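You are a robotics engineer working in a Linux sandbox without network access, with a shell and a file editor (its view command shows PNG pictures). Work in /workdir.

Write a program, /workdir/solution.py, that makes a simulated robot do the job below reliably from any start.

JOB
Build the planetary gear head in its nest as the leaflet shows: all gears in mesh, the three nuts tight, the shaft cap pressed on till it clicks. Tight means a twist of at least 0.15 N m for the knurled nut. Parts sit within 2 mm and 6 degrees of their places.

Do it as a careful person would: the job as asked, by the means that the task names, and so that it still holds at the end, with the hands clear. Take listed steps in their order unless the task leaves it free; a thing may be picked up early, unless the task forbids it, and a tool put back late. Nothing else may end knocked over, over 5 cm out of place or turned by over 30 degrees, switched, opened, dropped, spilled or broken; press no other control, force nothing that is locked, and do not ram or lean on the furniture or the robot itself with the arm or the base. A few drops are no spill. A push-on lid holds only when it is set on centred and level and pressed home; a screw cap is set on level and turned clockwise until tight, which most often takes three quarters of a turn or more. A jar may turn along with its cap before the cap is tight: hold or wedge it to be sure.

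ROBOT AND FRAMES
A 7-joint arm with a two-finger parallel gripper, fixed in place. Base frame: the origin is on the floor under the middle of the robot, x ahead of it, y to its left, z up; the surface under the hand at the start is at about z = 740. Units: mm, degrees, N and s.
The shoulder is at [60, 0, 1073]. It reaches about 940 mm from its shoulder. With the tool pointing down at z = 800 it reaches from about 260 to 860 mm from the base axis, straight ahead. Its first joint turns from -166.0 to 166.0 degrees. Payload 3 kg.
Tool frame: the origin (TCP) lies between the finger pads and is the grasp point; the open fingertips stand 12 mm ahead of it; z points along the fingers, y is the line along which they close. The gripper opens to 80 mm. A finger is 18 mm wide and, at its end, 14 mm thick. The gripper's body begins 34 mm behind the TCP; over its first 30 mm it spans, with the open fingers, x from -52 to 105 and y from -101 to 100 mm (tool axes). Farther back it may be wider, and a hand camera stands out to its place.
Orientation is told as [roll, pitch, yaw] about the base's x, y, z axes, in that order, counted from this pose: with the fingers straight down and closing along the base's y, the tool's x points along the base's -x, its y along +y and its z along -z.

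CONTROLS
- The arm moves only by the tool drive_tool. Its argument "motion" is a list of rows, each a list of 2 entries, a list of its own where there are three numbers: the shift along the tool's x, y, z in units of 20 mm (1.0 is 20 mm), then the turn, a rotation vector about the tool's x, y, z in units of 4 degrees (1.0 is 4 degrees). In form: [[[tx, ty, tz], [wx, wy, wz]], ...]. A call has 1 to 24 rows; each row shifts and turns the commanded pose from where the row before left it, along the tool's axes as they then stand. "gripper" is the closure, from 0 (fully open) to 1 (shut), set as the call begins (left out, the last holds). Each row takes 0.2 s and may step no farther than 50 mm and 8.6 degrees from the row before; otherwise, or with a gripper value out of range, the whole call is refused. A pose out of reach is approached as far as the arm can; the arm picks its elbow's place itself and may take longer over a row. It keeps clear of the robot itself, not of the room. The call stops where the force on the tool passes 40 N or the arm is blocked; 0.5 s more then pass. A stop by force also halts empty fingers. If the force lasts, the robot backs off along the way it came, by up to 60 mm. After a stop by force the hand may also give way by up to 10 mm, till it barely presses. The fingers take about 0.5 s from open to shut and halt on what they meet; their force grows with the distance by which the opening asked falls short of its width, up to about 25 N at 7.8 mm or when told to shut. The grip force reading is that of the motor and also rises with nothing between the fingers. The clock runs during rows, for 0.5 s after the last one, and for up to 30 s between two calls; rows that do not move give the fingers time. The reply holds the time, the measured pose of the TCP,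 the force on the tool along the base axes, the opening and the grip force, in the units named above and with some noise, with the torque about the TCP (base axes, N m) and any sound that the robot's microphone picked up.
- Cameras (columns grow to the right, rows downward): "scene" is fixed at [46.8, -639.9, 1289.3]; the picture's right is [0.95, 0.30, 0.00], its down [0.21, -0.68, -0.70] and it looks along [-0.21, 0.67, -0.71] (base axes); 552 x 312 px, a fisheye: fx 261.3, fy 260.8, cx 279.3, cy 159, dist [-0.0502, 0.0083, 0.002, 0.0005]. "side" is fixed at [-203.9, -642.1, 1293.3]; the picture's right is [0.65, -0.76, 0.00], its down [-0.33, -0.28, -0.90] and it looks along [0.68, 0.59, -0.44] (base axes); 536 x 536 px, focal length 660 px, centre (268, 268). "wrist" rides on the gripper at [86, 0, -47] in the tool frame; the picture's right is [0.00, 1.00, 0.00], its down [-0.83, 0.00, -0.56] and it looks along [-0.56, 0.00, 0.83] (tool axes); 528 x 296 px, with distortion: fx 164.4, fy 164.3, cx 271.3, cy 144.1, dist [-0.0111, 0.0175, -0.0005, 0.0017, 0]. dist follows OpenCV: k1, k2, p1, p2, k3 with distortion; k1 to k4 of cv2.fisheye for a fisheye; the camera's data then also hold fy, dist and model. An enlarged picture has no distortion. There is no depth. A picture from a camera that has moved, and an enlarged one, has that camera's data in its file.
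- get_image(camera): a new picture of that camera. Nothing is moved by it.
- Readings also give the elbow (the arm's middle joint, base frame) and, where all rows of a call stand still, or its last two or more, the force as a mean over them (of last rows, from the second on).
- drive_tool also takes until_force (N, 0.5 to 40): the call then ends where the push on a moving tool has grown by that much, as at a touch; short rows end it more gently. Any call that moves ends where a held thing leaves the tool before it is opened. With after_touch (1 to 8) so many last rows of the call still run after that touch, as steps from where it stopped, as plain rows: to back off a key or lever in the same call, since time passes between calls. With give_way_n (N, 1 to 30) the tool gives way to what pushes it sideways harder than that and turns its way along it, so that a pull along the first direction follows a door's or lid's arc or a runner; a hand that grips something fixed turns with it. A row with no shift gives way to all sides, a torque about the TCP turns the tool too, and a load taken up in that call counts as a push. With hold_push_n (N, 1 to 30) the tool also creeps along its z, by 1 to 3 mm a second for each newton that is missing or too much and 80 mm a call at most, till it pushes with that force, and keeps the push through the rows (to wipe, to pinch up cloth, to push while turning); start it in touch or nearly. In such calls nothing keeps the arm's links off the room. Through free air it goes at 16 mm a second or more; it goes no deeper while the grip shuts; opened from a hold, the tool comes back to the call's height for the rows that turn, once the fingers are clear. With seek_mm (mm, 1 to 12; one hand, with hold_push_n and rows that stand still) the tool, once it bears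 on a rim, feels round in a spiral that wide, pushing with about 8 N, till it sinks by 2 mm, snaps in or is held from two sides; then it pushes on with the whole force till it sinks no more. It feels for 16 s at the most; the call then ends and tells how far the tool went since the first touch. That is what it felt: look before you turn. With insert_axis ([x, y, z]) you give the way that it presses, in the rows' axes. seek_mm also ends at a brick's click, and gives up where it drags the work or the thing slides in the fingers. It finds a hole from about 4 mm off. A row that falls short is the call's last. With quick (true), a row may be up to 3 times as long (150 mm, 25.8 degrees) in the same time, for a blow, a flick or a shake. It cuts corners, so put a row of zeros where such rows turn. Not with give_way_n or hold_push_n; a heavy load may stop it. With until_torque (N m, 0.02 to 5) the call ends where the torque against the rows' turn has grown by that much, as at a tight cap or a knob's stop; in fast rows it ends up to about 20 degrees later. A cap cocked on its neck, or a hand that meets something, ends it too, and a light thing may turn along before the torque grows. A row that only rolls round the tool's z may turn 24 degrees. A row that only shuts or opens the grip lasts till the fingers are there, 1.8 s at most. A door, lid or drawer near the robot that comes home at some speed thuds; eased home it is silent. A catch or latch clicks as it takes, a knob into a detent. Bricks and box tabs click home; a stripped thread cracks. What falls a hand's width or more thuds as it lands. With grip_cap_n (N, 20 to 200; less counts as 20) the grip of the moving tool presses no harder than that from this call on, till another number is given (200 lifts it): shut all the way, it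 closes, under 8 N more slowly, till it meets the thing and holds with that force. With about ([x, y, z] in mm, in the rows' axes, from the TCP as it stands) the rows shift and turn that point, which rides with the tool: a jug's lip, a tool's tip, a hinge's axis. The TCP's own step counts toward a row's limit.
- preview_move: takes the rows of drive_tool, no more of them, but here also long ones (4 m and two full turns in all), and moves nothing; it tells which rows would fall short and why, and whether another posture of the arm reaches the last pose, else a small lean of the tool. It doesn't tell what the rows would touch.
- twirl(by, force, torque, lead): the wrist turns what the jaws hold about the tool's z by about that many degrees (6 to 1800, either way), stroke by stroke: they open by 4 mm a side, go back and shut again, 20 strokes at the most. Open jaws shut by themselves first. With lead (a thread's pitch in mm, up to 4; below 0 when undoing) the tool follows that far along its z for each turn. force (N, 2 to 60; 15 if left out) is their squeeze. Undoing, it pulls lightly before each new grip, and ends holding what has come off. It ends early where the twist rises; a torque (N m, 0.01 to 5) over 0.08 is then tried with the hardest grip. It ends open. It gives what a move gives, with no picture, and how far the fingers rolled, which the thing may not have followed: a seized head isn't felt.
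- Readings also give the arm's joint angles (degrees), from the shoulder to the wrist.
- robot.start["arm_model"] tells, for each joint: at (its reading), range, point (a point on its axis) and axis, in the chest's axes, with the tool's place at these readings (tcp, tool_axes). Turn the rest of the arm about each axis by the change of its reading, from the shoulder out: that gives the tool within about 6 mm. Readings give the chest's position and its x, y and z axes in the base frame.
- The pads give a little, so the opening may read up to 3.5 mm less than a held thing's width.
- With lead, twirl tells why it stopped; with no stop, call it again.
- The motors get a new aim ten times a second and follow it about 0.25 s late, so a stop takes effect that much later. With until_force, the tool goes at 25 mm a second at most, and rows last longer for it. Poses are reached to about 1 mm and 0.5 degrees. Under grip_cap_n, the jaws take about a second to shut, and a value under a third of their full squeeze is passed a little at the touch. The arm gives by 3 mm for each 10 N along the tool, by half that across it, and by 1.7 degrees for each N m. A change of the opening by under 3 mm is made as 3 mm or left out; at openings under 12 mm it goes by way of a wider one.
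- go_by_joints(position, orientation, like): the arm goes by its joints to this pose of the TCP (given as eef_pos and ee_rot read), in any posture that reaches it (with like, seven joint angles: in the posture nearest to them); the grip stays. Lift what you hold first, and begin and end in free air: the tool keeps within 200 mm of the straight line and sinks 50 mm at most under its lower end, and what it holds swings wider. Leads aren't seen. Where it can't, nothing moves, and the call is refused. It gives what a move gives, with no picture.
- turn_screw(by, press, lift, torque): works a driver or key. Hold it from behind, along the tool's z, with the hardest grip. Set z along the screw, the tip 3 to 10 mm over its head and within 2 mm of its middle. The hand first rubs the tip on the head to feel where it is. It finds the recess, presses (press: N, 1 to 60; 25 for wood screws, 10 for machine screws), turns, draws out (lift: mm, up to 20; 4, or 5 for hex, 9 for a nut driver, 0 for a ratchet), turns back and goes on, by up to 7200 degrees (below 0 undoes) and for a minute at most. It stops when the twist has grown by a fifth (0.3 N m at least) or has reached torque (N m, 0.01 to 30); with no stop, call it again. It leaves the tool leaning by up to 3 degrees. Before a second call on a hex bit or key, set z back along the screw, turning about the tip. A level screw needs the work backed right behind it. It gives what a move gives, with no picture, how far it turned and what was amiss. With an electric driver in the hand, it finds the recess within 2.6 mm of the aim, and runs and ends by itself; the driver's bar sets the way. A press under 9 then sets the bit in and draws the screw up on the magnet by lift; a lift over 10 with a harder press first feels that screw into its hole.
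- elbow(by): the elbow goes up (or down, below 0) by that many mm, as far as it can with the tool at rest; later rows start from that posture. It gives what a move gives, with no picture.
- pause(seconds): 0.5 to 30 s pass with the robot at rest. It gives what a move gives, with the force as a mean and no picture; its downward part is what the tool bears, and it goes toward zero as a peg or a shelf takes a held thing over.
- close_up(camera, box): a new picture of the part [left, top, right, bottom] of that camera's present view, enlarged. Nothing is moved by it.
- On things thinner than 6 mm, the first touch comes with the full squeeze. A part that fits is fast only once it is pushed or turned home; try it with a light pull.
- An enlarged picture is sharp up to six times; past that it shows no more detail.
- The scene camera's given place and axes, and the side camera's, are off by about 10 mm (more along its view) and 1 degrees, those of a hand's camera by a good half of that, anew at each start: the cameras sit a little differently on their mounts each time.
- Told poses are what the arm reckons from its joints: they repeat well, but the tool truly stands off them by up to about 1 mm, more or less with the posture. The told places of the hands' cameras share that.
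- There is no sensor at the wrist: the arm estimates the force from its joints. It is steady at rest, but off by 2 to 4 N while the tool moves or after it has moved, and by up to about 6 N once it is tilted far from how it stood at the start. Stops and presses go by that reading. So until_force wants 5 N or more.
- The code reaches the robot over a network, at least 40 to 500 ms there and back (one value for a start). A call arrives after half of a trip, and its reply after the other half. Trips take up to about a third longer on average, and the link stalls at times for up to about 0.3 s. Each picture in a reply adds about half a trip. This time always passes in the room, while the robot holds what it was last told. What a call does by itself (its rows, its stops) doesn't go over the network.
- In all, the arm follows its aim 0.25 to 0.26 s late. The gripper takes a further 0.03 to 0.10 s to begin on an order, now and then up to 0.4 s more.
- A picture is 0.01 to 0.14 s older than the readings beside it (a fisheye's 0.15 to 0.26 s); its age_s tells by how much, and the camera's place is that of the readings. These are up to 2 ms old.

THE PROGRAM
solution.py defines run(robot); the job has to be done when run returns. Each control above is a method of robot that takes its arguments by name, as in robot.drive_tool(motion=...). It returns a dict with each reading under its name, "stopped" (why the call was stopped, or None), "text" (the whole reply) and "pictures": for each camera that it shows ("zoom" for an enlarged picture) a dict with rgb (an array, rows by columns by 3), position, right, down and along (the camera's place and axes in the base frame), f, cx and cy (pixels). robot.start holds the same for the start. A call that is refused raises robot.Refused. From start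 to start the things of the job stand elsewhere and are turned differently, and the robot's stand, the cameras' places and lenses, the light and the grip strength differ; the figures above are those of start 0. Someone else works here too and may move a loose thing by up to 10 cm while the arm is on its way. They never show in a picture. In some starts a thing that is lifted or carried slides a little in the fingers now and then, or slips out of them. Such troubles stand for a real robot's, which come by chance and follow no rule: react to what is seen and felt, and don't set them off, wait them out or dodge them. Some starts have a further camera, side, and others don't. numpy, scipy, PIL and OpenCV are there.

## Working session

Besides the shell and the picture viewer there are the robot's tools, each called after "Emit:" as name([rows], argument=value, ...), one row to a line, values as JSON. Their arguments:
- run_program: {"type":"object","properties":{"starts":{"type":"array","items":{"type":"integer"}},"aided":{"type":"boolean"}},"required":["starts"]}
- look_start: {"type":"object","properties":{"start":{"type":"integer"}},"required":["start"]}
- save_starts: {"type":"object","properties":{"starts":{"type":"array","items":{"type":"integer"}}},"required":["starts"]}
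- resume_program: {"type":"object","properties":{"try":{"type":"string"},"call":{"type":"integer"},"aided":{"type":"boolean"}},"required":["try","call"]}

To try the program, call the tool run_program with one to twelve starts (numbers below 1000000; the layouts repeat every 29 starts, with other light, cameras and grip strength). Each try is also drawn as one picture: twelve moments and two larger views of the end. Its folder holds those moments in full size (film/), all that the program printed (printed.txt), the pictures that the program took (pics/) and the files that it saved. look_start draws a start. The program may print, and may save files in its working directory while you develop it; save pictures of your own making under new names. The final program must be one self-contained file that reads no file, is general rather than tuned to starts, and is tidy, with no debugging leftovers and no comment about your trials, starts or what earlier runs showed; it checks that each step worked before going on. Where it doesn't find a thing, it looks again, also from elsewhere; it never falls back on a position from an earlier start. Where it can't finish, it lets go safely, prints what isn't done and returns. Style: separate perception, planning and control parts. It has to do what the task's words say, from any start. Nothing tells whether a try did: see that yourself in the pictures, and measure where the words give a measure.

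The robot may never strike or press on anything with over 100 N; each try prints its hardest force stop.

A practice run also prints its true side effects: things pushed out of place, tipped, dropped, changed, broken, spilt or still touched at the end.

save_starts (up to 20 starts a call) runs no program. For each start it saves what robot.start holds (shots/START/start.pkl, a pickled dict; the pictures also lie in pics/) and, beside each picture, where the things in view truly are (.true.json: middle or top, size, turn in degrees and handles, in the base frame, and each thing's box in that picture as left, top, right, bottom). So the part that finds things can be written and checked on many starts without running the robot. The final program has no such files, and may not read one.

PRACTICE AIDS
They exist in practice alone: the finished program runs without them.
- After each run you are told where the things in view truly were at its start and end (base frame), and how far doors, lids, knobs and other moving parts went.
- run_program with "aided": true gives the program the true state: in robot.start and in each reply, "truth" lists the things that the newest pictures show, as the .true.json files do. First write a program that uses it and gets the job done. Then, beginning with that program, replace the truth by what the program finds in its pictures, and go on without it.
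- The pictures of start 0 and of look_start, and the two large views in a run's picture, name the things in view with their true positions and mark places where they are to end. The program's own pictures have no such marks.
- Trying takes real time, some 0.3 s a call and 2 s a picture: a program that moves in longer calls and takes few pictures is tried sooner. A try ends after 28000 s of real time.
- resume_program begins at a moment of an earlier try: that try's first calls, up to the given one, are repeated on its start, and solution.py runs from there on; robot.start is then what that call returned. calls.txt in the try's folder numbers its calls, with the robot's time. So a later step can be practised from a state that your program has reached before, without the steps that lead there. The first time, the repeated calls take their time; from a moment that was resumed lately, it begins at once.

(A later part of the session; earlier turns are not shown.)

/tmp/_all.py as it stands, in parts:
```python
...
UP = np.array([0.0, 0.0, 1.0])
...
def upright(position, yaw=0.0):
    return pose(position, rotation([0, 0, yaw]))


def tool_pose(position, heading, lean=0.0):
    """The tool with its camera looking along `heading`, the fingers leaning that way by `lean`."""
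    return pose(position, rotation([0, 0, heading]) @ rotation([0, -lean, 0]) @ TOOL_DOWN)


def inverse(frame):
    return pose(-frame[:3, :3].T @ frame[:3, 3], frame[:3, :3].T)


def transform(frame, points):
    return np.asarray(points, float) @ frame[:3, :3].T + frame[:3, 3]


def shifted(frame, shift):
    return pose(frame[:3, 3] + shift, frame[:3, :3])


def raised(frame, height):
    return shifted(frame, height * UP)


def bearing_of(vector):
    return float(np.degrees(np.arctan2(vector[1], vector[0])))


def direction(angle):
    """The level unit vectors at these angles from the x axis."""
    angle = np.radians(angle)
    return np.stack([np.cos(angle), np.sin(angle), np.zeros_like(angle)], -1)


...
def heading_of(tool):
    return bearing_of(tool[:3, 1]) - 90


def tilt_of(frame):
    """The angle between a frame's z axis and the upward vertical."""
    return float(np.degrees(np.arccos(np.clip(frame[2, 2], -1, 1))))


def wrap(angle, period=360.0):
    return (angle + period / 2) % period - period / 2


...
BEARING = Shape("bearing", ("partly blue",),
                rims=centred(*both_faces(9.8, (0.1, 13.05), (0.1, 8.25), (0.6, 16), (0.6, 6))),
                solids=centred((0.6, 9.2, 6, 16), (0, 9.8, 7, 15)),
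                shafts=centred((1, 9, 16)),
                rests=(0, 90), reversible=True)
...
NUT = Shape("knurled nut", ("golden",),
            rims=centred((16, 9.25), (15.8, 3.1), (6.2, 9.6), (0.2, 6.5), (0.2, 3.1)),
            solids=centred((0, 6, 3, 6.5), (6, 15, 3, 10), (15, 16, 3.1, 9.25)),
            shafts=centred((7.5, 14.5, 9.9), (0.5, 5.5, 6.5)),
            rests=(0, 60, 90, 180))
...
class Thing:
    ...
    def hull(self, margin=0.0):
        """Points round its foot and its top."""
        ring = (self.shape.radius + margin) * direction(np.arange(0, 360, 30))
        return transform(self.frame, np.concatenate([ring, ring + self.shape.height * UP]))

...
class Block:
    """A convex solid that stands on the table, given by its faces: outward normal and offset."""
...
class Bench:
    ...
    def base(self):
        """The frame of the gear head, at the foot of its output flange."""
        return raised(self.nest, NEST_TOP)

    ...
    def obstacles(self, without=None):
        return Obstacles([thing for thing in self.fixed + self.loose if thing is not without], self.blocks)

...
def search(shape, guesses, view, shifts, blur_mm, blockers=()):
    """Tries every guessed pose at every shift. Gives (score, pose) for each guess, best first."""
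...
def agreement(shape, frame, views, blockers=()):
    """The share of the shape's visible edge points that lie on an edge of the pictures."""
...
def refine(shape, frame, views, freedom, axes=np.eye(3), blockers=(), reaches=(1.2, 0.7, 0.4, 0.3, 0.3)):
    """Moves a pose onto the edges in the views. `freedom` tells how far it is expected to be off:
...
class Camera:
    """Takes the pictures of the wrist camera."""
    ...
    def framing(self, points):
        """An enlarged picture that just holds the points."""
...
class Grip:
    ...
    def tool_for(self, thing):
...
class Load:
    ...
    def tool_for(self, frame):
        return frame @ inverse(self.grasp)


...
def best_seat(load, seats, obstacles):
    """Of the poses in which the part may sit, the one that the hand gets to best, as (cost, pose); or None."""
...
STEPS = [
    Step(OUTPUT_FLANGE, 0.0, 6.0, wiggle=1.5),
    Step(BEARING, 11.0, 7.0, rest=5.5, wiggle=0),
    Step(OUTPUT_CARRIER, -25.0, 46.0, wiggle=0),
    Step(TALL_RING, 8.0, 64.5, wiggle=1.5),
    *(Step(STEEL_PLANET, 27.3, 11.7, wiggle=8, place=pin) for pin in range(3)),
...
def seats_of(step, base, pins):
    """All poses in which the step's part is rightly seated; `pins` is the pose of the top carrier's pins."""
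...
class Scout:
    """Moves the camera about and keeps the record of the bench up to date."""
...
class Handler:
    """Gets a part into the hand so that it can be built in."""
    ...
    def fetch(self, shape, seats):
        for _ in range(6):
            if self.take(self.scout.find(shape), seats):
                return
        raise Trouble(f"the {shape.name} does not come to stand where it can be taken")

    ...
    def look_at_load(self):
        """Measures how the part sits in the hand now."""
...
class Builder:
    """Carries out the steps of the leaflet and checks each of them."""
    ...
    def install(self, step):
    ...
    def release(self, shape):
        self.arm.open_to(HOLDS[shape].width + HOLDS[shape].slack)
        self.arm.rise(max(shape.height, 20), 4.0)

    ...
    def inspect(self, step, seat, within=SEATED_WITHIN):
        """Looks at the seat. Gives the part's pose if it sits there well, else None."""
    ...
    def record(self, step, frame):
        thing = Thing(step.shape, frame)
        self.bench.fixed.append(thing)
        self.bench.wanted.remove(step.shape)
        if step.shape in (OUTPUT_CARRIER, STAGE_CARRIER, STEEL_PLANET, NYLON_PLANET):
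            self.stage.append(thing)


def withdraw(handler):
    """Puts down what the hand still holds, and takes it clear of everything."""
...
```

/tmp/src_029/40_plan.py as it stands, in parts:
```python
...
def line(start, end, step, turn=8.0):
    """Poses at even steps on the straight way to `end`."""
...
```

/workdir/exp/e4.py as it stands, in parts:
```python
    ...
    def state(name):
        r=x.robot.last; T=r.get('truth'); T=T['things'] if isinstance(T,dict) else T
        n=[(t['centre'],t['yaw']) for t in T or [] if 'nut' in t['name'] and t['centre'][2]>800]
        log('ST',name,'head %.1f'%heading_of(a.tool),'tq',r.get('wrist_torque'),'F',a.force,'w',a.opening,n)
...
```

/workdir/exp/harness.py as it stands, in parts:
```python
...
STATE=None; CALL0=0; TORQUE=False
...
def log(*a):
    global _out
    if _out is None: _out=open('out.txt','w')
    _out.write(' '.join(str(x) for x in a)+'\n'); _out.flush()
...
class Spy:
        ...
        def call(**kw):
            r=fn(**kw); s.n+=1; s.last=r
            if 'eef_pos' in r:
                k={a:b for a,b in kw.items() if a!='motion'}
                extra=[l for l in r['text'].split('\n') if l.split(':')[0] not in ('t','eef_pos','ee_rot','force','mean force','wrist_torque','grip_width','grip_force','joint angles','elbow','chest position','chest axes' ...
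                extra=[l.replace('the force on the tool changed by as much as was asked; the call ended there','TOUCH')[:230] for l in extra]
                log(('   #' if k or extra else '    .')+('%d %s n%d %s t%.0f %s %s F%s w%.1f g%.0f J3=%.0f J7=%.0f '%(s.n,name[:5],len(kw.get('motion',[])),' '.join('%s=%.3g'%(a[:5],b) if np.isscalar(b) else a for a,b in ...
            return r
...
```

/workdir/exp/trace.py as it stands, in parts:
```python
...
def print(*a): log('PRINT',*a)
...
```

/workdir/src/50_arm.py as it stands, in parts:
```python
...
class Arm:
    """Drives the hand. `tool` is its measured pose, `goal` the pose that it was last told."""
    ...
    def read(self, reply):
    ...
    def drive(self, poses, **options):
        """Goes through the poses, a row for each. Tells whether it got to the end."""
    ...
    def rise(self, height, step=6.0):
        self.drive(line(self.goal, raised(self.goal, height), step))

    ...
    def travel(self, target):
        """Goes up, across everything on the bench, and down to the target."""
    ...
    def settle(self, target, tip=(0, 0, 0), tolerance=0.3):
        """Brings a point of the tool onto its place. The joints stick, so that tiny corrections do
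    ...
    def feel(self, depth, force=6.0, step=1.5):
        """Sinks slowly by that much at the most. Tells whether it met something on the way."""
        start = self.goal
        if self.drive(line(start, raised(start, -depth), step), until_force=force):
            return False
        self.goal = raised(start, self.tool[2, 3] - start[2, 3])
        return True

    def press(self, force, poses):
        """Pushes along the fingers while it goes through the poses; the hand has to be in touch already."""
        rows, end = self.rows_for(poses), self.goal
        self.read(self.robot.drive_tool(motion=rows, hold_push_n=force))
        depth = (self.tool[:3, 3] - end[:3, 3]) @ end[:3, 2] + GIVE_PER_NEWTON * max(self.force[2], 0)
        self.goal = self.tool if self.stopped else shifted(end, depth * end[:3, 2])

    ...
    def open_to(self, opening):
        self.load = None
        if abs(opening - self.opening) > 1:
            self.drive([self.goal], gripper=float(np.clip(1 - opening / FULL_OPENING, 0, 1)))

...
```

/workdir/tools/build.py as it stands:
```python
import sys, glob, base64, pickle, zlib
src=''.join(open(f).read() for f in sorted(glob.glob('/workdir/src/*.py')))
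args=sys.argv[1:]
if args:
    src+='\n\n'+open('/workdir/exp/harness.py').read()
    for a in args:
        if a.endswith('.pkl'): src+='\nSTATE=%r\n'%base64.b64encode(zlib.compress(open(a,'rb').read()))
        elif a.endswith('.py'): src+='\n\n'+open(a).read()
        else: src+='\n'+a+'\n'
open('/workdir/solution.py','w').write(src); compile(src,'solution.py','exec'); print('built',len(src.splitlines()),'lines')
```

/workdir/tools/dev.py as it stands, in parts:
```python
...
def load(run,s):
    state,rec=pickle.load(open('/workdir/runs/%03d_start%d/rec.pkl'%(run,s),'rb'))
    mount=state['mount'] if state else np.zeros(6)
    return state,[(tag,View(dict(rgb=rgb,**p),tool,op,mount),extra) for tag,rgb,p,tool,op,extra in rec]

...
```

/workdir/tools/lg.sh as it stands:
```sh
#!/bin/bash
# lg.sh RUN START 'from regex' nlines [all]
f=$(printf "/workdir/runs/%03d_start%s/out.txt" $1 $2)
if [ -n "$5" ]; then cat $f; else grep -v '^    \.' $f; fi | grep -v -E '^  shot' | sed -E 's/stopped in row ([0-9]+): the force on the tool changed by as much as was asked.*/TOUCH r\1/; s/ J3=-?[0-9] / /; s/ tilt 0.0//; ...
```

```bash
cd /workdir; for s in 0 1 3 5 6 9; do echo "--- $s"; grep -E 'VARIANT|  NUT|PRINT' runs/031_start$s/out.txt | sed -E 's/  NUT \[ *([-0-9.]+) +([-0-9.]+) +([-0-9.]+) *\] tilt ([0-9.]+) score ([0-9.]+) tips ([0-9.]+).*/h\3@\6/; s/ +VARIANT /\nV/' | tr '\n' ' ' | sed 's/ V/\nV/g' | cut -c1-330; echo; done; tools/lg.sh 31 0 'insert knurled' 40 all | cut -c1-150
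```

```text
--- 0

V0 h2.57@75.3 h-0.03@75.0 h4.81@76.3 h4.85@75.8 PRINT the knurled nut is not seen in its seat; trying again PRINT the knurled nut slipped out of the fingers; trying again PRINT the knurled nut does not slide into its place; trying again PRINT Stopped: the knurled nut did not go in. Not built in: bearing, output carrier, steel pl

--- 1

V1 h5.61@76.0 h4.76@79.3 h5.09@78.8 h4.77@79.0 h4.61@79.1 h4.86@78.7 h4.06@78.2 h3.88@78.0 h3.92@77.6 h3.39@77.8 h3.26@77.6 h3.35@77.4 h3.12@77.1 h2.79@76.9 PRINT the knurled nut is not seen in its seat; trying again PRINT the knurled nut does not slide into its place; trying again 
V1 h8.69@80.6 h2.77@81.2 h3.84@77.9 h7.64@76.8 h-0.11@85.8 h4.4@73.9 h5.8@73.7 PRINT the knurled nut is not seen in its seat; trying again PRINT Stopped: the knurled nut did not go in. Not built in: bearing, output carrier, steel planet gear, steel planet gear, steel planet gear, stage carrier, nylon planet gear, nylon planet ge

--- 3

V0 h5.25@76.6 h4.35@76.9 h4.68@78.4 h4.03@75.9 h3.16@76.5 h2.45@77.7 h2.26@76.9 h2.49@76.2 h1.59@74.6 h-2.36@75.7 h8.94@75.4 h-1.01@75.4 PRINT the knurled nut is not seen in its seat; trying again PRINT the knurled nut slipped out of the fingers; trying again PRINT the knurled nut slipped out of the fingers; trying again PRINT S

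--- 5

V2 h5.55@79.0 h4.93@75.7 h4.83@78.4 h4.85@78.6 h4.22@77.4 h0.49@74.0 h0.86@77.9 h2.89@77.2 PRINT the knurled nut is not seen in its seat; trying again PRINT the knurled nut does not slide into its place; trying again PRINT the knurled nut does not slide into its place; trying again PRINT Stopped: the knurled nut did not go in. N

--- 6

V0 h4.92@76.9 h4.86@77.5 h4.02@77.4 h3.87@75.7 h3.17@76.3 h-1.83@73.9 h5.65@77.4 h-1.@78.3 PRINT the knurled nut is not seen in its seat; trying again 
V0 h8.39@84.9 h8.93@82.9 h-0.24@82.8 h7.79@76.2 h0.13@77.1 PRINT the knurled nut is not seen in its seat; trying again PRINT the knurled nut is not where it was just now; trying again PRINT Stopped: the knurled nut did not go in. Not built in: bearing, output carrier, steel planet gear, steel planet gear, steel planet gear, stag

--- 9

V0 h2.81@76.3 h4.46@79.3 h8.82@75.1 h7.64@82.1 h7.49@81.8 h-2.01@78.6 h1.93@76.2 h6.91@76.3 PRINT the knurled nut is not seen in its seat; trying again 
V0 h3.03@77.6 h1.01@69.8 h0.38@77.5 h6.65@78.7 PRINT the knurled nut is not seen in its seat; trying again PRINT the knurled nut does not slide into its place; trying again PRINT Stopped: the knurled nut did not go in. Not built in: bearing, output carrier, steel planet gear, steel planet gear, steel planet gear, stage carrier, 

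> insert knurled nut/0 [505.63 98.94 841.00] yaw -5.2
    .195 drive n15  t347 [504.7 99.0 881.7] [0.0 -0.3 40.2] F[-3 -2 -1] w18.9 g25 J3=18 J7=-26 Tz=0.07 
    .196 drive n2  t348 [504.6 98.9 875.7] [0.0 -0.3 40.2] F[-1 -1 0] w18.9 g25 J3=18 J7=-25 Tz=0.18 
  held knurled nut [-0.7  -0.54 18.91] change [0.01 0.1  0.05] [-0.03 -0.05 -0.  ] score 0.96 
    .198 drive n3  t349 [504.5 98.7 868.4] [0.0 -0.3 40.2] F[0 -1 0] w18.9 g26 J3=18 J7=-25 Tz=0.19 
   #199 drive n4 until=7 t351 [505.1 98.9 865.5] [0.0 -0.3 40.2] F[-1 -1 1] w18.9 g25 J3=18 J7=-24 Tz=0.19 TOUCH r4
     tips 78.5 load [44.93 0.07 71.59] yaw -4.6 tilt 0.2
  VARIANT 0
   #200 drive n7 hold_=5 t353 [505.4 99.6 862.1] [-0.2 0.2 -159.3] F[4 -2 0] w18.9 g25 J3=35 J7=-180 Tz=0.05 
   #201 drive n12 until=0.12 hold_=5 t358 [505.1 99.3 861.6] [0.3 0.3 -79.3] F[0 -1 5] w18.9 g25 J7=92 Tz=-0.05 
   #202 drive n1 gripp=0.65 t360 [506.8 99.6 862.3] [0.6 0.3 -79.4] F[3 0 0] w26.9 g0 J7=92 Tz=-0.09 
  NUT [0.03 0.05 2.57] tilt 0.2 score 0.24 tips 75.3 off [1.17 0.66]
    .204 drive n1  t360 [506.9 99.5 862.6] [0.4 0.3 -79.6] F[6 2 0] w26.7 g0 J7=92 Tz=-0.09 
    .205 drive n12  t363 [504.7 99.0 861.4] [-0.2 0.0 -157.0] F[0 1 0] w27.7 g0 J3=31 J7=-184 Tz=0.11 
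   #206 drive n13 until=0.12 hold_=5 gripp=1 t366 [504.8 100.5 860.2] [0.0 -0.4 96.5] F[-1 2 0] w0.0 g20 J3=19 J7=-80 Tz=0.06 stopped in row 7: the to
   #207 drive n1 gripp=0.65 t367 [507.5 100.9 862.0] [-0.2 -0.5 96.4] F[5 3 1] w26.9 g0 J3=19 J7=-80 Tz=-0.06 
  NUT [-0.13 -0.03 -0.03] tilt 0.2 score 0.13 tips 75.0 off [1.87 1.96]
    .209 drive n1  t368 [507.0 100.7 862.5] [-0.2 -0.5 96.3] F[6 1 -1] w27.1 g0 J3=19 J7=-80 Tz=-0.07 
   #210 drive n14 gripp=1 until=0.5 t372 [506.6 100.7 863.5] [0.1 -0.5 56.3] F[4 3 -1] w0.0 g19 J3=14 J7=-41 Tz=0.05 
   #211 pause n0 secon=0.5 t373 [506.6 100.6 863.5] [0.1 -0.5 56.3] F[4 3 -1] w0.0 g20 J3=14 J7=-41 Tz=0.06 
   #212 drive n1 gripp=0.65 t375 [506.7 101.5 863.3] [0.1 -0.5 56.3] F[1 -1 -3] w27.9 g0 J3=14 J7=-41 Tz=0.02 
  NUT [-0.35  0.11  4.81] tilt 0.6 score 0.50 tips 76.3 off [1.07 2.56]
   #214 drive n12 gripp=1 until=0.5 t378 [507.5 99.2 863.2] [0.3 -0.2 -3.6] F[6 -5 3] w18.9 g25 J7=17 Tz=0.25 
   #215 pause n0 secon=0.5 t379 [507.5 99.3 863.2] [0.3 -0.2 -3.6] F[6 -5 3] w18.9 g25 J7=17 Tz=0.24 
   #216 drive n1 gripp=0.65 t380 [507.9 99.2 862.8] [0.2 -0.2 -3.6] F[0 -2 1] w27.7 g0 J7=18 Tz=0.20 
  NUT [-0.14 -0.21  4.85] tilt 1.0 score 0.63 tips 75.8 off [2.27 0.26]
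    .218 drive n5  t382 [505.1 100.6 882.0] [0.2 -0.2 -3.6] F[1 -1 -4] w27.7 g0 J7=17 Tz=-0.03 
    .219 drive n3  t383 [531.1 98.3 890.5] [0.2 -0.1 -3.6] F[1 -1 -2] w27.7 g0 J7=16 Tz=0.01 
    .220 drive n2  t384 [530.8 98.6 890.6] [0.2 -0.2 -3.6] F[1 -1 -2] w27.7 g0 J7=16 Tz=0.01 
   #221 drive n1 gripp=0 t386 [530.8 98.6 890.6] [0.2 -0.2 -3.9] F[1 -1 -3] w79.8 g0 J7=17 Tz=0.03 
  seated knurled nut [-0.04 0.15 4.67] yaw 0.0 tilt 0.1 score 0.65
PRINT the knurled nut is not seen in its seat; trying again
> recover knurled nut the knurled nut is not seen in its seat
    .223 drive n3  t387 [530.7 98.5 900.9] [0.2 -0.2 -3.9] F[1 -1 -3] w79.8 g0 J7=16 Tz=-0.08 
    .224 drive n2  t388 [530.6 98.4 900.8] [0.2 -0.2 -3.9] F[1 -1 -3] w79.8 g0 J7=16 Tz=-0.08 
> survey fn [530.8  98.6 890.6] (320.00)
    .225 drive n11  t391 [565.0 113.4 987.1] [0.3 19.8 12.7] F[-1 -1 -2] w79.8 g0 J7=1 Tz=-0.07 
    .226 drive n2  t392 [565.0 113.4 987.2] [0.3 19.7 12.5] F[0 -1 -1] w79.8 g0 J7=1 Tz=-0.04 
  patches 1
  identify scan [569.04 277.67] -> holder [582.01 244.06 741.00] yaw -90.0
```

```bash
cd /workdir; cat src/25_find.py | sed -n 1,166p | grep -n -A32 'def fit_seated'; grep -n -B1 -A22 'def fit_held' src/*.py | cut -d- -f3- | head -40; cat src/40_plan.py | sed -n 1,110p
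```

```text
src/27_identify.py:167:def fit_held(shape, frame, view):
    """The pose of a part in the hand, which may have slid down or swung round the pads since it had this one."""
    axes, pads = view.tool[:3, :3], pose(view.tool[:3, 3] + 7 * view.tool[:3, 2], view.tool[:3, :3])
    still = refine(shape, frame, [view], [0.25, 0.5, 0.25, 0.3, 0.5, 1.0 * shape.keyed], axes)
    swings = [pads @ pose(axes=rotation([0, angle, 0])) @ inverse(pads) @ frame for angle in range(-12, 13, 2)]
    slid = search(shape, swings, view, np.arange(-10, 2.1, 0.3)[:, None] * UP, 0.3)[0][1]
    slid = refine(shape, slid, [view], [0.4, 0.5, 1.5, 0.5, 3, 1.5 * shape.keyed], axes)
    scores = [agreement(shape, option, [view]) for option in (still, slid)]
    return (slid, scores[1]) if scores[1] > scores[0] + 0.06 else (still, scores[0])


def fit_pins(pins, planets, view, blockers):
    """The pose of a carrier's pins, which may have turned; the first so many carry planet gears."""
    shape = PINS
    for x, y, _ in PIN_CIRCLE * direction(120 * np.arange(planets)):
        shape = replace(shape, rims=shape.rims + [(x, y, *rim[2:]) for rim in STEEL_PLANET.rims],
                        solids=shape.solids + [(x, y, *solid[2:]) for solid in STEEL_PLANET.solids])
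    guesses = [pins @ upright([0, 0, 0], turn) for turn in np.arange(-24, 24.1, 1.5)]
    frame = search(shape, guesses, view, shift_grid(0.6, 0.6), 0.4, blockers)[0][1]
    frame = refine(shape, shifted(frame, pins[:3, 3] - frame[:3, 3]), [view], [0.2, 0.2, 0.3, 0, 0, 2], blockers=blockers)
    return upright([*frame[:2, 3], pins[2, 3]], yaw_of(frame))




# ======================================================================================
# Planning: reach, clearance and ways
# ======================================================================================

SHOULDER = np.array([60.0, 0.0, 1073.0])
WRIST_BEHIND, WRIST_ASIDE = 207.0, 88.0
WRIST_NEAREST, WRIST_EASY, WRIST_FARTHEST = 228.0, 706.0, 716.0
UPPER_ARM, FOREARM, FOREARM_KINK = 326.6, 392.8, 12.1
ROLL_MIDDLE, ROLL_SPAN, WIDEST_TWIST = -45.0, 150.0, 80.0
TRAVEL_MARGIN, TRAVEL_HEADROOM = 16.0, 12.0
TRAVEL_STEP, RISE_STEP, SINK_STEP = 30.0, 16.0, 10.0


def azimuth_of(point):
    return bearing_of(point - SHOULDER)


def arm_posture(tool):
    """The arm at this pose with its elbow up: the wrist's place, and the angles of its fifth and last joint."""
    axis = tool[:3, 2]
    behind = tool[:3, 3] - WRIST_BEHIND * axis
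    outward = direction(azimuth_of(behind))
    for _ in range(4):
        reach = behind - WRIST_ASIDE * outward - SHOULDER
        stretch, ahead, left = np.linalg.norm(reach), *direction(bearing_of(reach) + np.array([0, 90]))
        spread = np.clip((stretch ** 2 + FOREARM ** 2 - UPPER_ARM ** 2) / (2 * stretch * FOREARM), -1, 1)
        pitch = np.arcsin(reach[2] / stretch) - np.arccos(spread) - np.radians(FOREARM_KINK)
        hinge = np.cross(np.cos(pitch) * ahead + np.sin(pitch) * UP, axis)
        hinge = np.copysign(1, hinge @ left) * hinge + 0.03 * left
        outward = unit(np.cross(axis, hinge))
    twist = np.degrees(np.arccos(np.clip(unit(hinge) @ left, -1, 1)))
    roll = np.degrees(np.arctan2(outward @ tool[:3, 1], -outward @ tool[:3, 0]))
    return behind - WRIST_ASIDE * outward, twist, ROLL_MIDDLE + wrap(roll - ROLL_MIDDLE)


def stretch_of(tool):
    """How far the arm must stretch from the shoulder to the wrist for this pose."""
    return float(np.linalg.norm(arm_posture(tool)[0] - SHOULDER))


def wrist_turn(tool):
    """How far the last joint stands from the middle of its range."""
    return abs(arm_posture(tool)[2] - ROLL_MIDDLE)


def split_pose(tool):
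    """A tool pose as its heading, counted from the arm's azimuth, and the tilt laid over that."""
    across = np.cross(-UP, tool[:3, 2])
    tilt = unit(across) * np.degrees(np.arctan2(np.linalg.norm(across), -tool[2, 2]))
    heading = heading_of(pose(axes=rotation(-tilt) @ tool[:3, :3])) - azimuth_of(tool[:3, 3])
    roll = arm_posture(tool)[2]
    return wrap(heading + roll) - roll, tilt


def lean_of(tool):
    return 180 - tilt_of(tool)


def reachable(tool, farthest=WRIST_FARTHEST):
    wrist, twist, roll = arm_posture(tool)
    return (WRIST_NEAREST <= np.linalg.norm(wrist - SHOULDER) <= farthest
            and twist < WIDEST_TWIST and abs(roll - ROLL_MIDDLE) <= ROLL_SPAN)


def leaned_into_reach(tool):
    """The pose, leaned towards or away from the robot by as little as its reach needs."""
    across = direction(azimuth_of(tool[:3, 3]) + 90) * (1 if stretch_of(tool) < WRIST_NEAREST else -1)
    for lean in range(46):
        leaned = pose(tool[:3, 3], rotation(lean * across) @ tool[:3, :3])
        if WRIST_NEAREST <= stretch_of(leaned) <= WRIST_FARTHEST:
            return leaned
    return tool


def box_points(box, step):
    """Points on the edges and the front face of a box."""
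    ticks = [np.linspace(low, high, int(np.ceil((high - low) / step)) + 1) for low, high in box]
    grid = np.stack(np.meshgrid(*ticks), -1).reshape(-1, 3)
    sides = (grid == np.array(box)[:, 0]) | (grid == np.array(box)[:, 1])
    return grid[(sides.sum(1) >= 2) | (grid[:, 2] == box[2][1])]


@cache
def finger_points(opening):
    return np.concatenate([box_points(box, 4) for box in hand_boxes(opening)[:6]])


BODY_POINTS = np.concatenate(
    [box_points(box, 6) for box in hand_boxes(0)[6:7] + hand_boxes(0)[9:]]
    + [box_points(box, 14) for box in hand_boxes(0)[7:9] + [((-55, 55), (-55, 55), (-290, -130))]])


@cache
def hand_points(opening):
    """Points on the hand and the wrist, in the tool frame."""
    return np.concatenate([finger_points(opening), BODY_POINTS])


def swept_points(tool, points):
    """The hand's points at that pose, with points along the underside of the forearm."""
    wrist = arm_posture(tool)[0]
    along = wrist + np.arange(0, 241, 40)[:, None] * unit(SHOULDER - wrist)
    sides = 65 * np.array([-UP, direction(azimuth_of(wrist) + 90), direction(azimuth_of(wrist) - 90)])
    return np.concatenate([transform(tool, points), (along[:, None] + sides).reshape(-1, 3)])


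def line(start, end, step, turn=8.0):
    """Poses at even steps on the straight way to `end`."""
```

```bash
cd /workdir; cat src/27_identify.py
```

```text
LEAST_LIKENESS, LEAST_AGREEMENT = 0.24, 0.25


def resting_pose(shape, tilt, yaw, point):
    """The shape at rest on a level surface, with its middle over the point."""
    axes = rotation([0, 0, yaw]) @ tilted(tilt)
    return pose(point - axes[:, 2] * shape.height / 2 * [1, 1, 0] - shape.lowest(axes) * UP, axes)


def resting_poses(shape, tilt, point):
    """The ways in which the shape rests at that tilt that look different."""
    if 0 < tilt < 180:
        yaws = range(0, 180 if shape.reversible else 360, 15 if shape.radius < 30 else 10)
    else:
        yaws = range(0, shape.period, 8) if shape.keyed else [0]
    return [resting_pose(shape, tilt, yaw, point) for yaw in yaws]


def best_cover(shape, frames, view, evidence):
    """Shifts each pose to where its outline covers the most of the evidence.
    Gives (pixels covered, pose) for each, best first."""
    shrink = min(1.0, 12 / (shape.radius + shape.height / 2) / view.scale_at(frames[0][:3, 3]))
    small = cv2.resize(evidence, None, fx=shrink, fy=shrink, interpolation=cv2.INTER_AREA)
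    results = []
    for frame in frames:
        thing = Thing(shape, frame)
        corner = view.project(thing.middle) * shrink - 24
        stamp = paint(np.zeros((49, 49), np.uint8), thing, lambda points: view.project(points) * shrink - corner)
        sums = cv2.filter2D(small, -1, stamp.astype(np.float32), borderType=cv2.BORDER_CONSTANT)
        pixel = (np.array(np.unravel_index(sums.argmax(), sums.shape)[::-1]) + 0.5) / shrink - 0.5
        results.append((sums.max() / shrink ** 2, shifted(frame, view.ground(pixel, thing.middle[2]) - thing.middle)))
    return sorted(results, key=lambda result: -result[0])


def spins_of(shape, frame):
    """The pose, turned about the shape's own axis to all angles that look different."""
    return [frame @ upright([0, 0, 0], spin) for spin in (range(0, shape.period, 5) if shape.keyed else [0])]


def lies_tilted(frame):
    return 10 < tilt_of(frame) < 170


def fit_resting(shape, guesses, view, reach, blockers=()):
    """The resting pose near one of the guesses that lies best on the view's edges."""
    found = search(shape, guesses, view, shift_grid(reach, min(0.8, reach / 6)), min(0.5, reach / 8), blockers)
    if not found:
        return None
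    frame, spin = found[0][1], 3 * shape.keyed
    if not lies_tilted(frame):
        return refine(shape, frame, [view], [2, 2, 0, 0, 0, spin], blockers=blockers)
    frame = refine(shape, frame, [view], [2, 2, 0, 0, 0, 8], blockers=blockers, reaches=(2, 1.5, 1, 0.7))
    return refine(shape, frame, [view], [1, 1, 1, 2, 2, spin], frame[:3, :3], blockers)


def colour_of(thing, view, mat, strange, hidden, bare):
    """The name of a thing's colour. Shiny parts mirror the mat in their flanks; matt ones do not."""
    within = silhouette(view, [thing]) & ~hidden
    around_it = silhouette(view, [thing], 14.0) & ~silhouette(view, [thing], 4.0) & bare
    if (within & (strange > 0.5)).sum() < 20:
        return None
    tints = view.tints - (np.median(view.tints[around_it], 0) if around_it.any() else mat)
    reds, blues, greens = tints[within & (strange > 0.5)].T
    if np.mean(blues - reds > 0.1) > 0.15:
        return "blue" if np.mean(blues - reds > 0.1) > 0.75 else "partly blue"
    if np.median(blues) < -0.1:
        return "golden"
    if np.median(greens) < -0.3:
        return "black"
    low, high = np.percentile(tints[within][:, 0], [15, 75])
    slant = np.degrees(np.arccos(unit(view.eye - thing.middle)[2]))
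    return "matt" if low > (0.55 + 0.0035 * slant) * high else "shiny"


def hue_mask(shape, view, mat):
    """The pixels whose hue the shape can have."""
    red, blue, _ = np.moveaxis(view.tints - mat, 2, 0)
    golden, bluish = blue < -0.12, blue - red > 0.1
    return {"golden": golden, "blue": bluish, "partly blue": ~golden}.get(shape.colours[0], ~golden & ~bluish)


def likeness(thing, view, own, hidden):
    """How well a thing's edges and outline match the picture, from 0 to 1; `own` holds the pixels that may be its."""
    within = silhouette(view, [thing]) & ~hidden
    labels, _ = ndimage.label(own & silhouette(view, [thing], 12.0))
    blob = own & np.isin(labels, np.unique(labels[within & own]))
    shared = (within & blob).sum()
    overlap = shared / max(shared + (blob & ~within).sum() + 0.35 * (within & ~blob).sum(), 1)
    return agreement(thing.shape, thing.frame, [view]) * overlap * min(1.0, 1.3 * view.shows(thing.hull()).mean())


def on_supports(shape, frames, view, nest):
    """Poses that were taken to rest on the table, slid along the line of sight to each level that is there to
    rest on: the table, the nest's plate or its disc. Gives a list of poses for each."""
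    middle = Thing(shape, frames[0]).middle
    levels = [frames]
    for height in (PLATE_TOP, NEST_TOP):
        shift = (view.eye - middle) * height / (view.eye - middle)[2]
        x, y, _ = transform(inverse(nest), middle + shift)
        if np.hypot(x, y) < NEST_RADIUS if height == NEST_TOP else max(abs(x), abs(y)) < PLATE_HALF + 3:
            levels.append([shifted(frame, shift) for frame in frames])
    return levels


def identify(view, mat, bench, patch):
    """The part that is in view about the patch, a set of points on the table, and not yet known; or None."""
    strange, hidden = unexplained(view, mat, bench, bench.fixed + bench.loose)
    bare = (strange < 0.2) & ~hidden & ~nest_pixels(view, mat, bench.nest)
    near = np.zeros(hidden.shape, np.uint8)
    cv2.fillConvexPoly(near, cv2.convexHull(np.round(view.project(patch)).astype(np.int32)), 1)
    near = cv2.distanceTransform(1 - near, cv2.DIST_L2, 3) < 25 * view.scale_at(patch.mean(0))
    options = []
    for shape in dict.fromkeys(bench.wanted + [HOLDER]):
        own = (strange > 0.5) & hue_mask(shape, view, mat) & ~hidden
        evidence = np.where(own, near, -0.35 * ~hidden).astype(np.float32)
        for tilt in shape.rests:
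            covers = best_cover(shape, resting_poses(shape, tilt, patch.mean(0)), view, evidence)
            frames = [frame for _, frame in covers[:3 if 0 < tilt < 180 else 1]]
            prior = 1 if tilt == 0 else 0.72 if shape.radius < 20 else 0.85
            options.append((covers[0][0], shape, frames, own, prior))
    enough = max(30, 0.35 * max(option[0] for option in options))
    best, best_score = None, LEAST_LIKENESS
    for _, shape, frames, own, prior in [option for option in options if option[0] > enough]:
        for guesses in on_supports(shape, frames, view, bench.nest):
            frame = fit_resting(shape, [spun for guess in guesses for spun in spins_of(shape, guess)], view, 7.0)
            score = 0 if frame is None else prior * likeness(Thing(shape, frame), view, own, hidden)
            if score > best_score and colour_of(Thing(shape, frame), view, mat, strange, hidden, bare) in shape.colours:
                best, best_score = Thing(shape, frame), score
    return best


def tooth_phase(view, frame):
    """By how much a planet gear's nearest tooth is turned from the x axis of that frame."""
    angles = np.arange(0, 360, 0.5)
    points = transform(frame, 10 * direction(angles) + 11.8 * UP)
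    light = view.sample(view.tone, view.project(points)[None])[0][:, [0, 2]].sum(1)
    light -= ndimage.uniform_filter1d(light, len(angles) // PLANET_TEETH, mode="wrap")
    wave = (light * np.exp(1j * np.radians(angles * PLANET_TEETH)))[view.shows(points)].sum()
    return float(np.degrees(np.angle(wave)) / PLANET_TEETH)


def measure(thing, views, blockers):
    """The thing's pose from close views, and how well it agrees with the worst of those that show it."""
    shape, frame = thing.shape, thing.frame
    views = [view for view in views if len(outline(shape, frame, view, blockers)[0]) > 30]
    if not views:
        return frame, 0.0
    frame = search(shape, [frame], views[-1], shift_grid(3, 0.4), 0.3, blockers)[0][1]
    if lies_tilted(frame):
        freedom, axes = [2, 2, 2, 3, 3, 3 * shape.keyed], frame[:3, :3]
    else:
        freedom, axes = [2, 2, 1.5, 0, 0, 2 * shape.keyed], np.eye(3)
    frame = refine(shape, frame, views, freedom, axes, blockers, reaches=(2, 1.2, 0.7, 0.4, 0.3))
    return frame, min(agreement(shape, frame, [view], blockers) for view in views)


def fit_gripped(thing, pinch, view, blockers):
    """The pose of a thing that the fingers have just shut on, at that height of it, and drawn to their middle."""
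    pinched = transform(inverse(view.tool) @ thing.frame, pinch * UP)
    frame = shifted(thing.frame, -pinched[1] * view.tool[:3, 1])
    freedom = [1.5, 1.5, 0, 0, 0, 3 * (thing.shape.keyed or lies_tilted(frame))]
    return refine(thing.shape, frame, [view], freedom, blockers=blockers, reaches=(1.8, 1.2, 0.7, 0.4, 0.3))


def fit_held(shape, frame, view):
    """The pose of a part in the hand, which may have slid down or swung round the pads since it had this one."""
    axes, pads = view.tool[:3, :3], pose(view.tool[:3, 3] + 7 * view.tool[:3, 2], view.tool[:3, :3])
    still = refine(shape, frame, [view], [0.25, 0.5, 0.25, 0.3, 0.5, 1.0 * shape.keyed], axes)
    swings = [pads @ pose(axes=rotation([0, angle, 0])) @ inverse(pads) @ frame for angle in range(-12, 13, 2)]
    slid = search(shape, swings, view, np.arange(-10, 2.1, 0.3)[:, None] * UP, 0.3)[0][1]
    slid = refine(shape, slid, [view], [0.4, 0.5, 1.5, 0.5, 3, 1.5 * shape.keyed], axes)
    scores = [agreement(shape, option, [view]) for option in (still, slid)]
    return (slid, scores[1]) if scores[1] > scores[0] + 0.06 else (still, scores[0])


def fit_pins(pins, planets, view, blockers):
    """The pose of a carrier's pins, which may have turned; the first so many carry planet gears."""
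    shape = PINS
    for x, y, _ in PIN_CIRCLE * direction(120 * np.arange(planets)):
        shape = replace(shape, rims=shape.rims + [(x, y, *rim[2:]) for rim in STEEL_PLANET.rims],
                        solids=shape.solids + [(x, y, *solid[2:]) for solid in STEEL_PLANET.solids])
    guesses = [pins @ upright([0, 0, 0], turn) for turn in np.arange(-24, 24.1, 1.5)]
    frame = search(shape, guesses, view, shift_grid(0.6, 0.6), 0.4, blockers)[0][1]
    frame = refine(shape, shifted(frame, pins[:3, 3] - frame[:3, 3]), [view], [0.2, 0.2, 0.3, 0, 0, 2], blockers=blockers)
    return upright([*frame[:2, 3], pins[2, 3]], yaw_of(frame))


def fit_seated(shape, seat, view, highest, blockers):
    """The pose of a part that is on its seat or stuck up to so far above it."""
    turns = range(-20, 21, 2) if shape in (OUTPUT_CARRIER, STAGE_CARRIER) else [0]
    guesses = [seat @ upright([0, 0, 0], turn) for turn in turns]
    fits = []
    for heights in (np.arange(-1.5, 1.6, 0.3), np.arange(2, highest, 0.3)):
        for _, frame in search(shape, guesses, view, heights[:, None] * UP, 0.3, blockers)[:1]:
            frame = refine(shape, frame, [view], [0.3, 0.3, 1.5, 1, 1, 2 * shape.keyed], blockers=blockers)
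            fits.append((agreement(shape, frame, [view], blockers), frame))
    score, frame = max(fits, key=lambda fit: fit[0], default=(0.0, seat))
    return frame, score
```

```bash
cd /workdir; cat > tools/state.py <<'EOF'
# state.py out.pkl run:start:call[:tag] ...  -> bench states for resuming (the first record with that tag after the call)
import sys,re
exec(open('/workdir/tools/dev.py').read())
out={}
for a in sys.argv[2:]:
    run,s,call,*tag=a.split(':'); run,s,call=int(run),int(s),int(call); tag=tag[0] if tag else 'measure'
    d=glob.glob('/workdir/runs/%03d_*%d*'%(run,s)); d=[x for x in d if re.search(r'start%d(\D|$)'%s,x)][0]
    shot=0; pos=None
    for l in open(d+'/out.txt'):
        m=re.match(r'\s+[#.](\d+) .*? t\d+ \[([^\]]*)\]',l)
        if m:
            if int(m[1])>call: break
            pos=[float(x) for x in m[2].split()]
        m=re.match(r'  shot (\d+)',l)
        if m: shot=int(m[1])
    pins=None
    with open(d+'/rec.pkl','rb') as f:
        while True:
            t,sh,views,extra,b=pickle.load(f)
            if t=='pins': pins=extra[0]
            if t==tag and sh>shot: break
    b.update(mount=views[0][4],pins=pins,name=a); out[tuple(pos)]=b
    print(a,pos,'loose',[n for n,_ in b['loose']],'wanted',b['wanted'])
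pickle.dump(out,open(sys.argv[1],'wb'))
EOF
cat > exp/resume.py <<'EOF'
TORQUE=True
def restore(robot):
    states=pickle.loads(zlib.decompress(base64.b64decode(STATE)))
    b=states[min(states,key=lambda p:np.linalg.norm(np.array(p)-robot.start['eef_pos']))]; log('RESUME',b['name']); _ctx['name']=b['name']
    S={s.name:s for s in list(globals().values()) if isinstance(s,Shape)}; T=lambda L:[Thing(S[n],f) for n,f in L]
    blocks=[]
    for n,o in b['blocks']:
        k=Block.__new__(Block); k.normals,k.offsets=n,o; blocks.append(k)
    bench=Bench(b['table'],b['nest'],blocks,T(b['fixed']),T(b['loose']),[S[n] for n in b['wanted']])
    arm=Arm(robot,bench); camera=Camera(robot,arm); camera.mount=b['mount']; scout=Scout(arm,camera,bench); scout.mat=b['mat']
    builder=Builder(Handler(scout)); builder.pins=b['pins']
    return builder
def _run(robot):
    builder=restore(robot)
    try: script(builder)
    except Trouble as t: print('Stopped',t)
    withdraw(builder.handler)
EOF
python3 tools/state.py /tmp/st.pkl 31:21:625 31:17:495; sed -n 494,497p runs/031_start17/calls.txt
cat > exp/n2.py <<'EOF'
def _tz(arm): return arm.robot.last['wrist_torque'][2]
def _roll(arm,angle,before=None,after=None,step=23.9,still=0,**o):
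    g=arm.goal; poses=[g] if 'gripper' in o else []
    if before is not None: poses+=line(g,before,4.0); g=before
    n=int(np.ceil(abs(angle)/step))
    poses+=[g@upright([0,0,0],angle*k/n) for k in range(1,n+1)]
    if after: poses+=[raised(poses[-1],after)]
    return arm.drive(poses+poses[-1:]*still,**o)
def _height(s,seat):
    v=s.camera.framing(Thing(NUT,raised(seat,3)).hull(8))
    f=search(NUT,[seat],v,np.arange(-2,9,0.2)[:,None]*UP,0.3)[0][1]
    f=refine(NUT,f,[v],[0.5,0.5,1,1.5,1.5,0]); e=inverse(seat)@f
    log('  NUT',f[:3,3]-seat[:3,3],'tilt %.1f score %.2f'%(tilt_of(e),agreement(NUT,f,[v])),'tips %.1f'%(s.arm.tool[2,3]-12-s.bench.base[2,3]),'off',(s.arm.tool[:2,3]-seat[:2,3])); shot('nut',v,[(NUT,f)]); return e[2,3]
def _screw(s,seat):
    arm=s.arm; OPEN=1-28/80; base=s.bench.base[2,3]
    def over(tips): return tool_pose([*seat[:2,3],base+tips+12],heading_of(arm.goal))
    _roll(arm,-190-arm.joints[6],before=raised(arm.goal,-0.5))
    _roll(arm,290,before=raised(arm.goal,-1.2))
    arm.load=None; last=9
    for k in range(12):
        t0=_tz(arm); arm.drive([arm.goal],gripper=OPEN); log('  TWIST %.2f'%(t0-_tz(arm)))
        h=_height(s,seat)
        if h<1 and last-h<0.35: break
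        last=h; tips=max(78.8,74.5+h)
        _roll(arm,-190-arm.joints[6],before=over(81),after=tips-81)
        _roll(arm,290,before=raised(arm.goal,-0.8+np.clip(arm.goal[2,3]-arm.tool[2,3],-0.7,0.7)),gripper=1.0)
    radial=bearing_of(seat[:3,3]-s.bench.base[:3,3])
    for k in range(2):
        turn=wrap(heading_of(arm.goal)-radial-40,180)
        turn-=180*(arm.joints[6]+turn>15)
        _roll(arm,turn,before=over(81),after=-7)
        _roll(arm,80,gripper=1.0,step=(20,8)[k])
        t0=_tz(arm); arm.read(arm.robot.pause(seconds=0.5)); t1=_tz(arm); arm.drive([arm.goal],gripper=OPEN); log('  TWIST %.2f %.2f'%(t0-_tz(arm),t1-_tz(arm)))
        _height(s,seat)
Builder.screw_on=_screw
def _bearing(s):
    step=STEPS[-2]; arm=s.arm
    seats=seats_of(step,s.bench.base,s.pins); s.handler.fetch(BEARING,seats); _,seat=best_seat(arm.load,seats,s.bench.obstacles()); load=arm.load
    arm.travel(raised(load.tool_for(seat),step.entry+10)); s.handler.look_at_load(); target=load.tool_for(seat)
    arm.settle(raised(target,step.entry+2.5),load.grasp[:3,3]); arm.feel(20,7.0); arm.press(12,[arm.goal]*6); s.release(BEARING)
    top=transform(seat,9.8*UP); tool=tool_pose(top+12*UP,heading_of(arm.tool))
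    arm.open_to(15); arm.settle(raised(tool,22),tolerance=0.6); arm.feel(25)
    def gap(): g=arm.tool[2,3]-tool[2,3]; log('  GAP %.1f'%g); return g
    arm.press(28,[arm.goal]*12); gap(); arm.press(30,[arm.goal]*12)
    if gap()>1.2:
        for k in range(6):
            ok=arm.drive(line(arm.goal,raised(arm.goal,-0.8),0.4)+[raised(arm.goal,-0.8)]*2)
            if gap()<1 or not ok: break
    if gap()>1.2:
        arm.rise(6,3.0); arm.feel(12); arm.press(25,[arm.goal]*8); g=arm.goal
        arm.press(25,[shifted(g,2.5*min(1,5*u,5*(1-u))*direction(720*u)) for u in np.linspace(0,1,22)])
    for depth in (15,19):
        if gap()>1.2:
            arm.goal=arm.tool if arm.stopped else arm.goal
            arm.drive(line(arm.goal,raised(tool,gap()+3),3.0)); arm.drive(line(arm.goal,raised(arm.goal,-depth-3),5.0)+[raised(arm.goal,-depth-3)])
    gap(); arm.drive(line(arm.goal,raised(tool,30),4.0))
    frame=s.inspect(step,seat)
    s.record(step,seat)
    return frame is not None
def script(b):
    if ':21:' in _ctx['name']:
        for step in STEPS[-5:-2]: b.install(step)
    if _bearing(b): b.install(STEPS[-1])
    if ':17:' in _ctx['name']: b.install(STEPS[-5])
EOF
python3 tools/build.py exp/trace.py /tmp/st.pkl exp/resume.py exp/n2.py "Builder.ATTEMPTS=1" "Scout.SURVEY_HEIGHTS=()"; sed -n 110,125p src/40_plan.py
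```

```text
31:21:625 [585.8, 0.6, 899.3] loose ['knurled nut', 'knurled nut', 'knurled nut', 'shaft cap', 'bearing'] wanted ['knurled nut', 'knurled nut', 'knurled nut', 'bearing', 'shaft cap']
31:17:495 [460.7, 75.2, 900.5] loose ['knurled nut', 'shaft cap', 'knurled nut', 'knurled nut', 'bearing'] wanted ['knurled nut', 'knurled nut', 'knurled nut', 'bearing', 'shaft cap']
494 821.2 s drive_tool
495 822.1 s drive_tool
496 822.2 s close_up
497 824.2 s drive_tool
built 2473 lines
    """Poses at even steps on the straight way to `end`."""
    swing = rotation_vector(start[:3, :3].T @ end[:3, :3])
    shift = end[:3, 3] - start[:3, 3]
    count = int(np.ceil(max(1, np.linalg.norm(shift) / step, np.linalg.norm(swing) / turn)))
    return [pose(start[:3, 3] + shift * share, start[:3, :3] @ rotation(swing * share))
            for share in np.arange(1, count + 1) / count]


def arc(start, end, height, dip):
    """Poses on a level way round the robot, drawn in towards it by `dip` in the middle."""
    ends = []
    for tool in (start, end):
        heading, tilt = split_pose(tool)
        ends.append(np.array([azimuth_of(tool[:3, 3]), level_distance(tool[:3, 3], SHOULDER), heading, *tilt]))
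    change = ends[1] - ends[0]
    length = np.hypot(np.radians(change[0]) * max(ends[0][1], ends[1][1]), abs(change[1]) + 2 * dip)
```

Emit:
resume_program(try="runs/031_start21", call=625)

```text
start 21: the program ran to its end; ended at 1535 s after 238 calls; force stops 0; side effects: none; picture: runs/032_start21/film.png
truly, at the start (base frame, mm): output flange middle [427.0, -66.0, 776.0], turned -139.0 degrees; gear head bearing middle [512.0, 96.0, 745.0], turned -168.0 degrees; gear head bearing middle [542.0, 222.0, 745.0], turned 163.0 degrees; output carrier middle [777.0, 406.0, 772.0], turned -65.0 degrees; stage carrier middle [643.0, 75.0, 755.0], turned -104.0 degrees; tall ring gear middle [662.0, 243.0, 755.0], turned 153.0 degrees; short ring gear middle [493.0, -356.0, 749.0], turned -136.0 degrees; steel planet gear middle [413.0, 227.0, 746.0], turned -46.0 degrees; steel planet gear middle [456.0, 73.0, 746.0], turned 171.0 degrees; steel planet gear middle [671.0, 410.0, 746.0], turned 162.0 degrees; nylon planet gear middle [857.0, -194.0, 746.0], turned 19.0 degrees; nylon planet gear middle [483.0, -188.0, 746.0], turned 52.0 degrees; nylon planet gear middle [808.0, -417.0, 746.0], turned -87.0 degrees; input pinion middle [657.0, -456.0, 763.0], turned -144.0 degrees; input flange middle [643.0, -316.0, 749.0], turned 149.0 degrees; knurled nut middle [615.0, -211.0, 748.0], turned 105.0 degrees
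truly, at the end (base frame, mm): output flange middle [557.0, -6.0, 810.0], turned -120.0 degrees; gear head bearing middle [560.0, 0.0, 790.0], turned 176.0 degrees; gear head bearing middle [507.0, 147.0, 745.0], turned 107.0 degrees; output carrier middle [560.0, 0.0, 781.0], turned -60.0 degrees; stage carrier middle [561.0, 1.0, 816.0], turned 64.0 degrees; tall ring gear middle [557.0, 6.0, 797.0], turned 120.0 degrees; short ring gear middle [557.0, -6.0, 822.0], turned -120.0 degrees; steel planet gear middle [550.0, 18.0, 807.0], turned -49.0 degrees; steel planet gear middle [580.0, 1.0, 807.0], turned -172.0 degrees; steel planet gear middle [550.0, -17.0, 807.0], turned 117.0 degrees; nylon planet gear middle [549.0, 18.0, 825.0], turned 20.0 degrees; nylon planet gear middle [581.0, 3.0, 825.0], turned 59.0 degrees; nylon planet gear middle [552.0, -18.0, 825.0], turned -83.0 degrees; input pinion middle [559.0, 1.0, 842.0], turned -116.0 degrees; input flange middle [557.0, 6.0, 841.0], turned 120.0 degrees; knurled nut middle [538.0, -38.0, 848.0], turned -154.0 degrees
```

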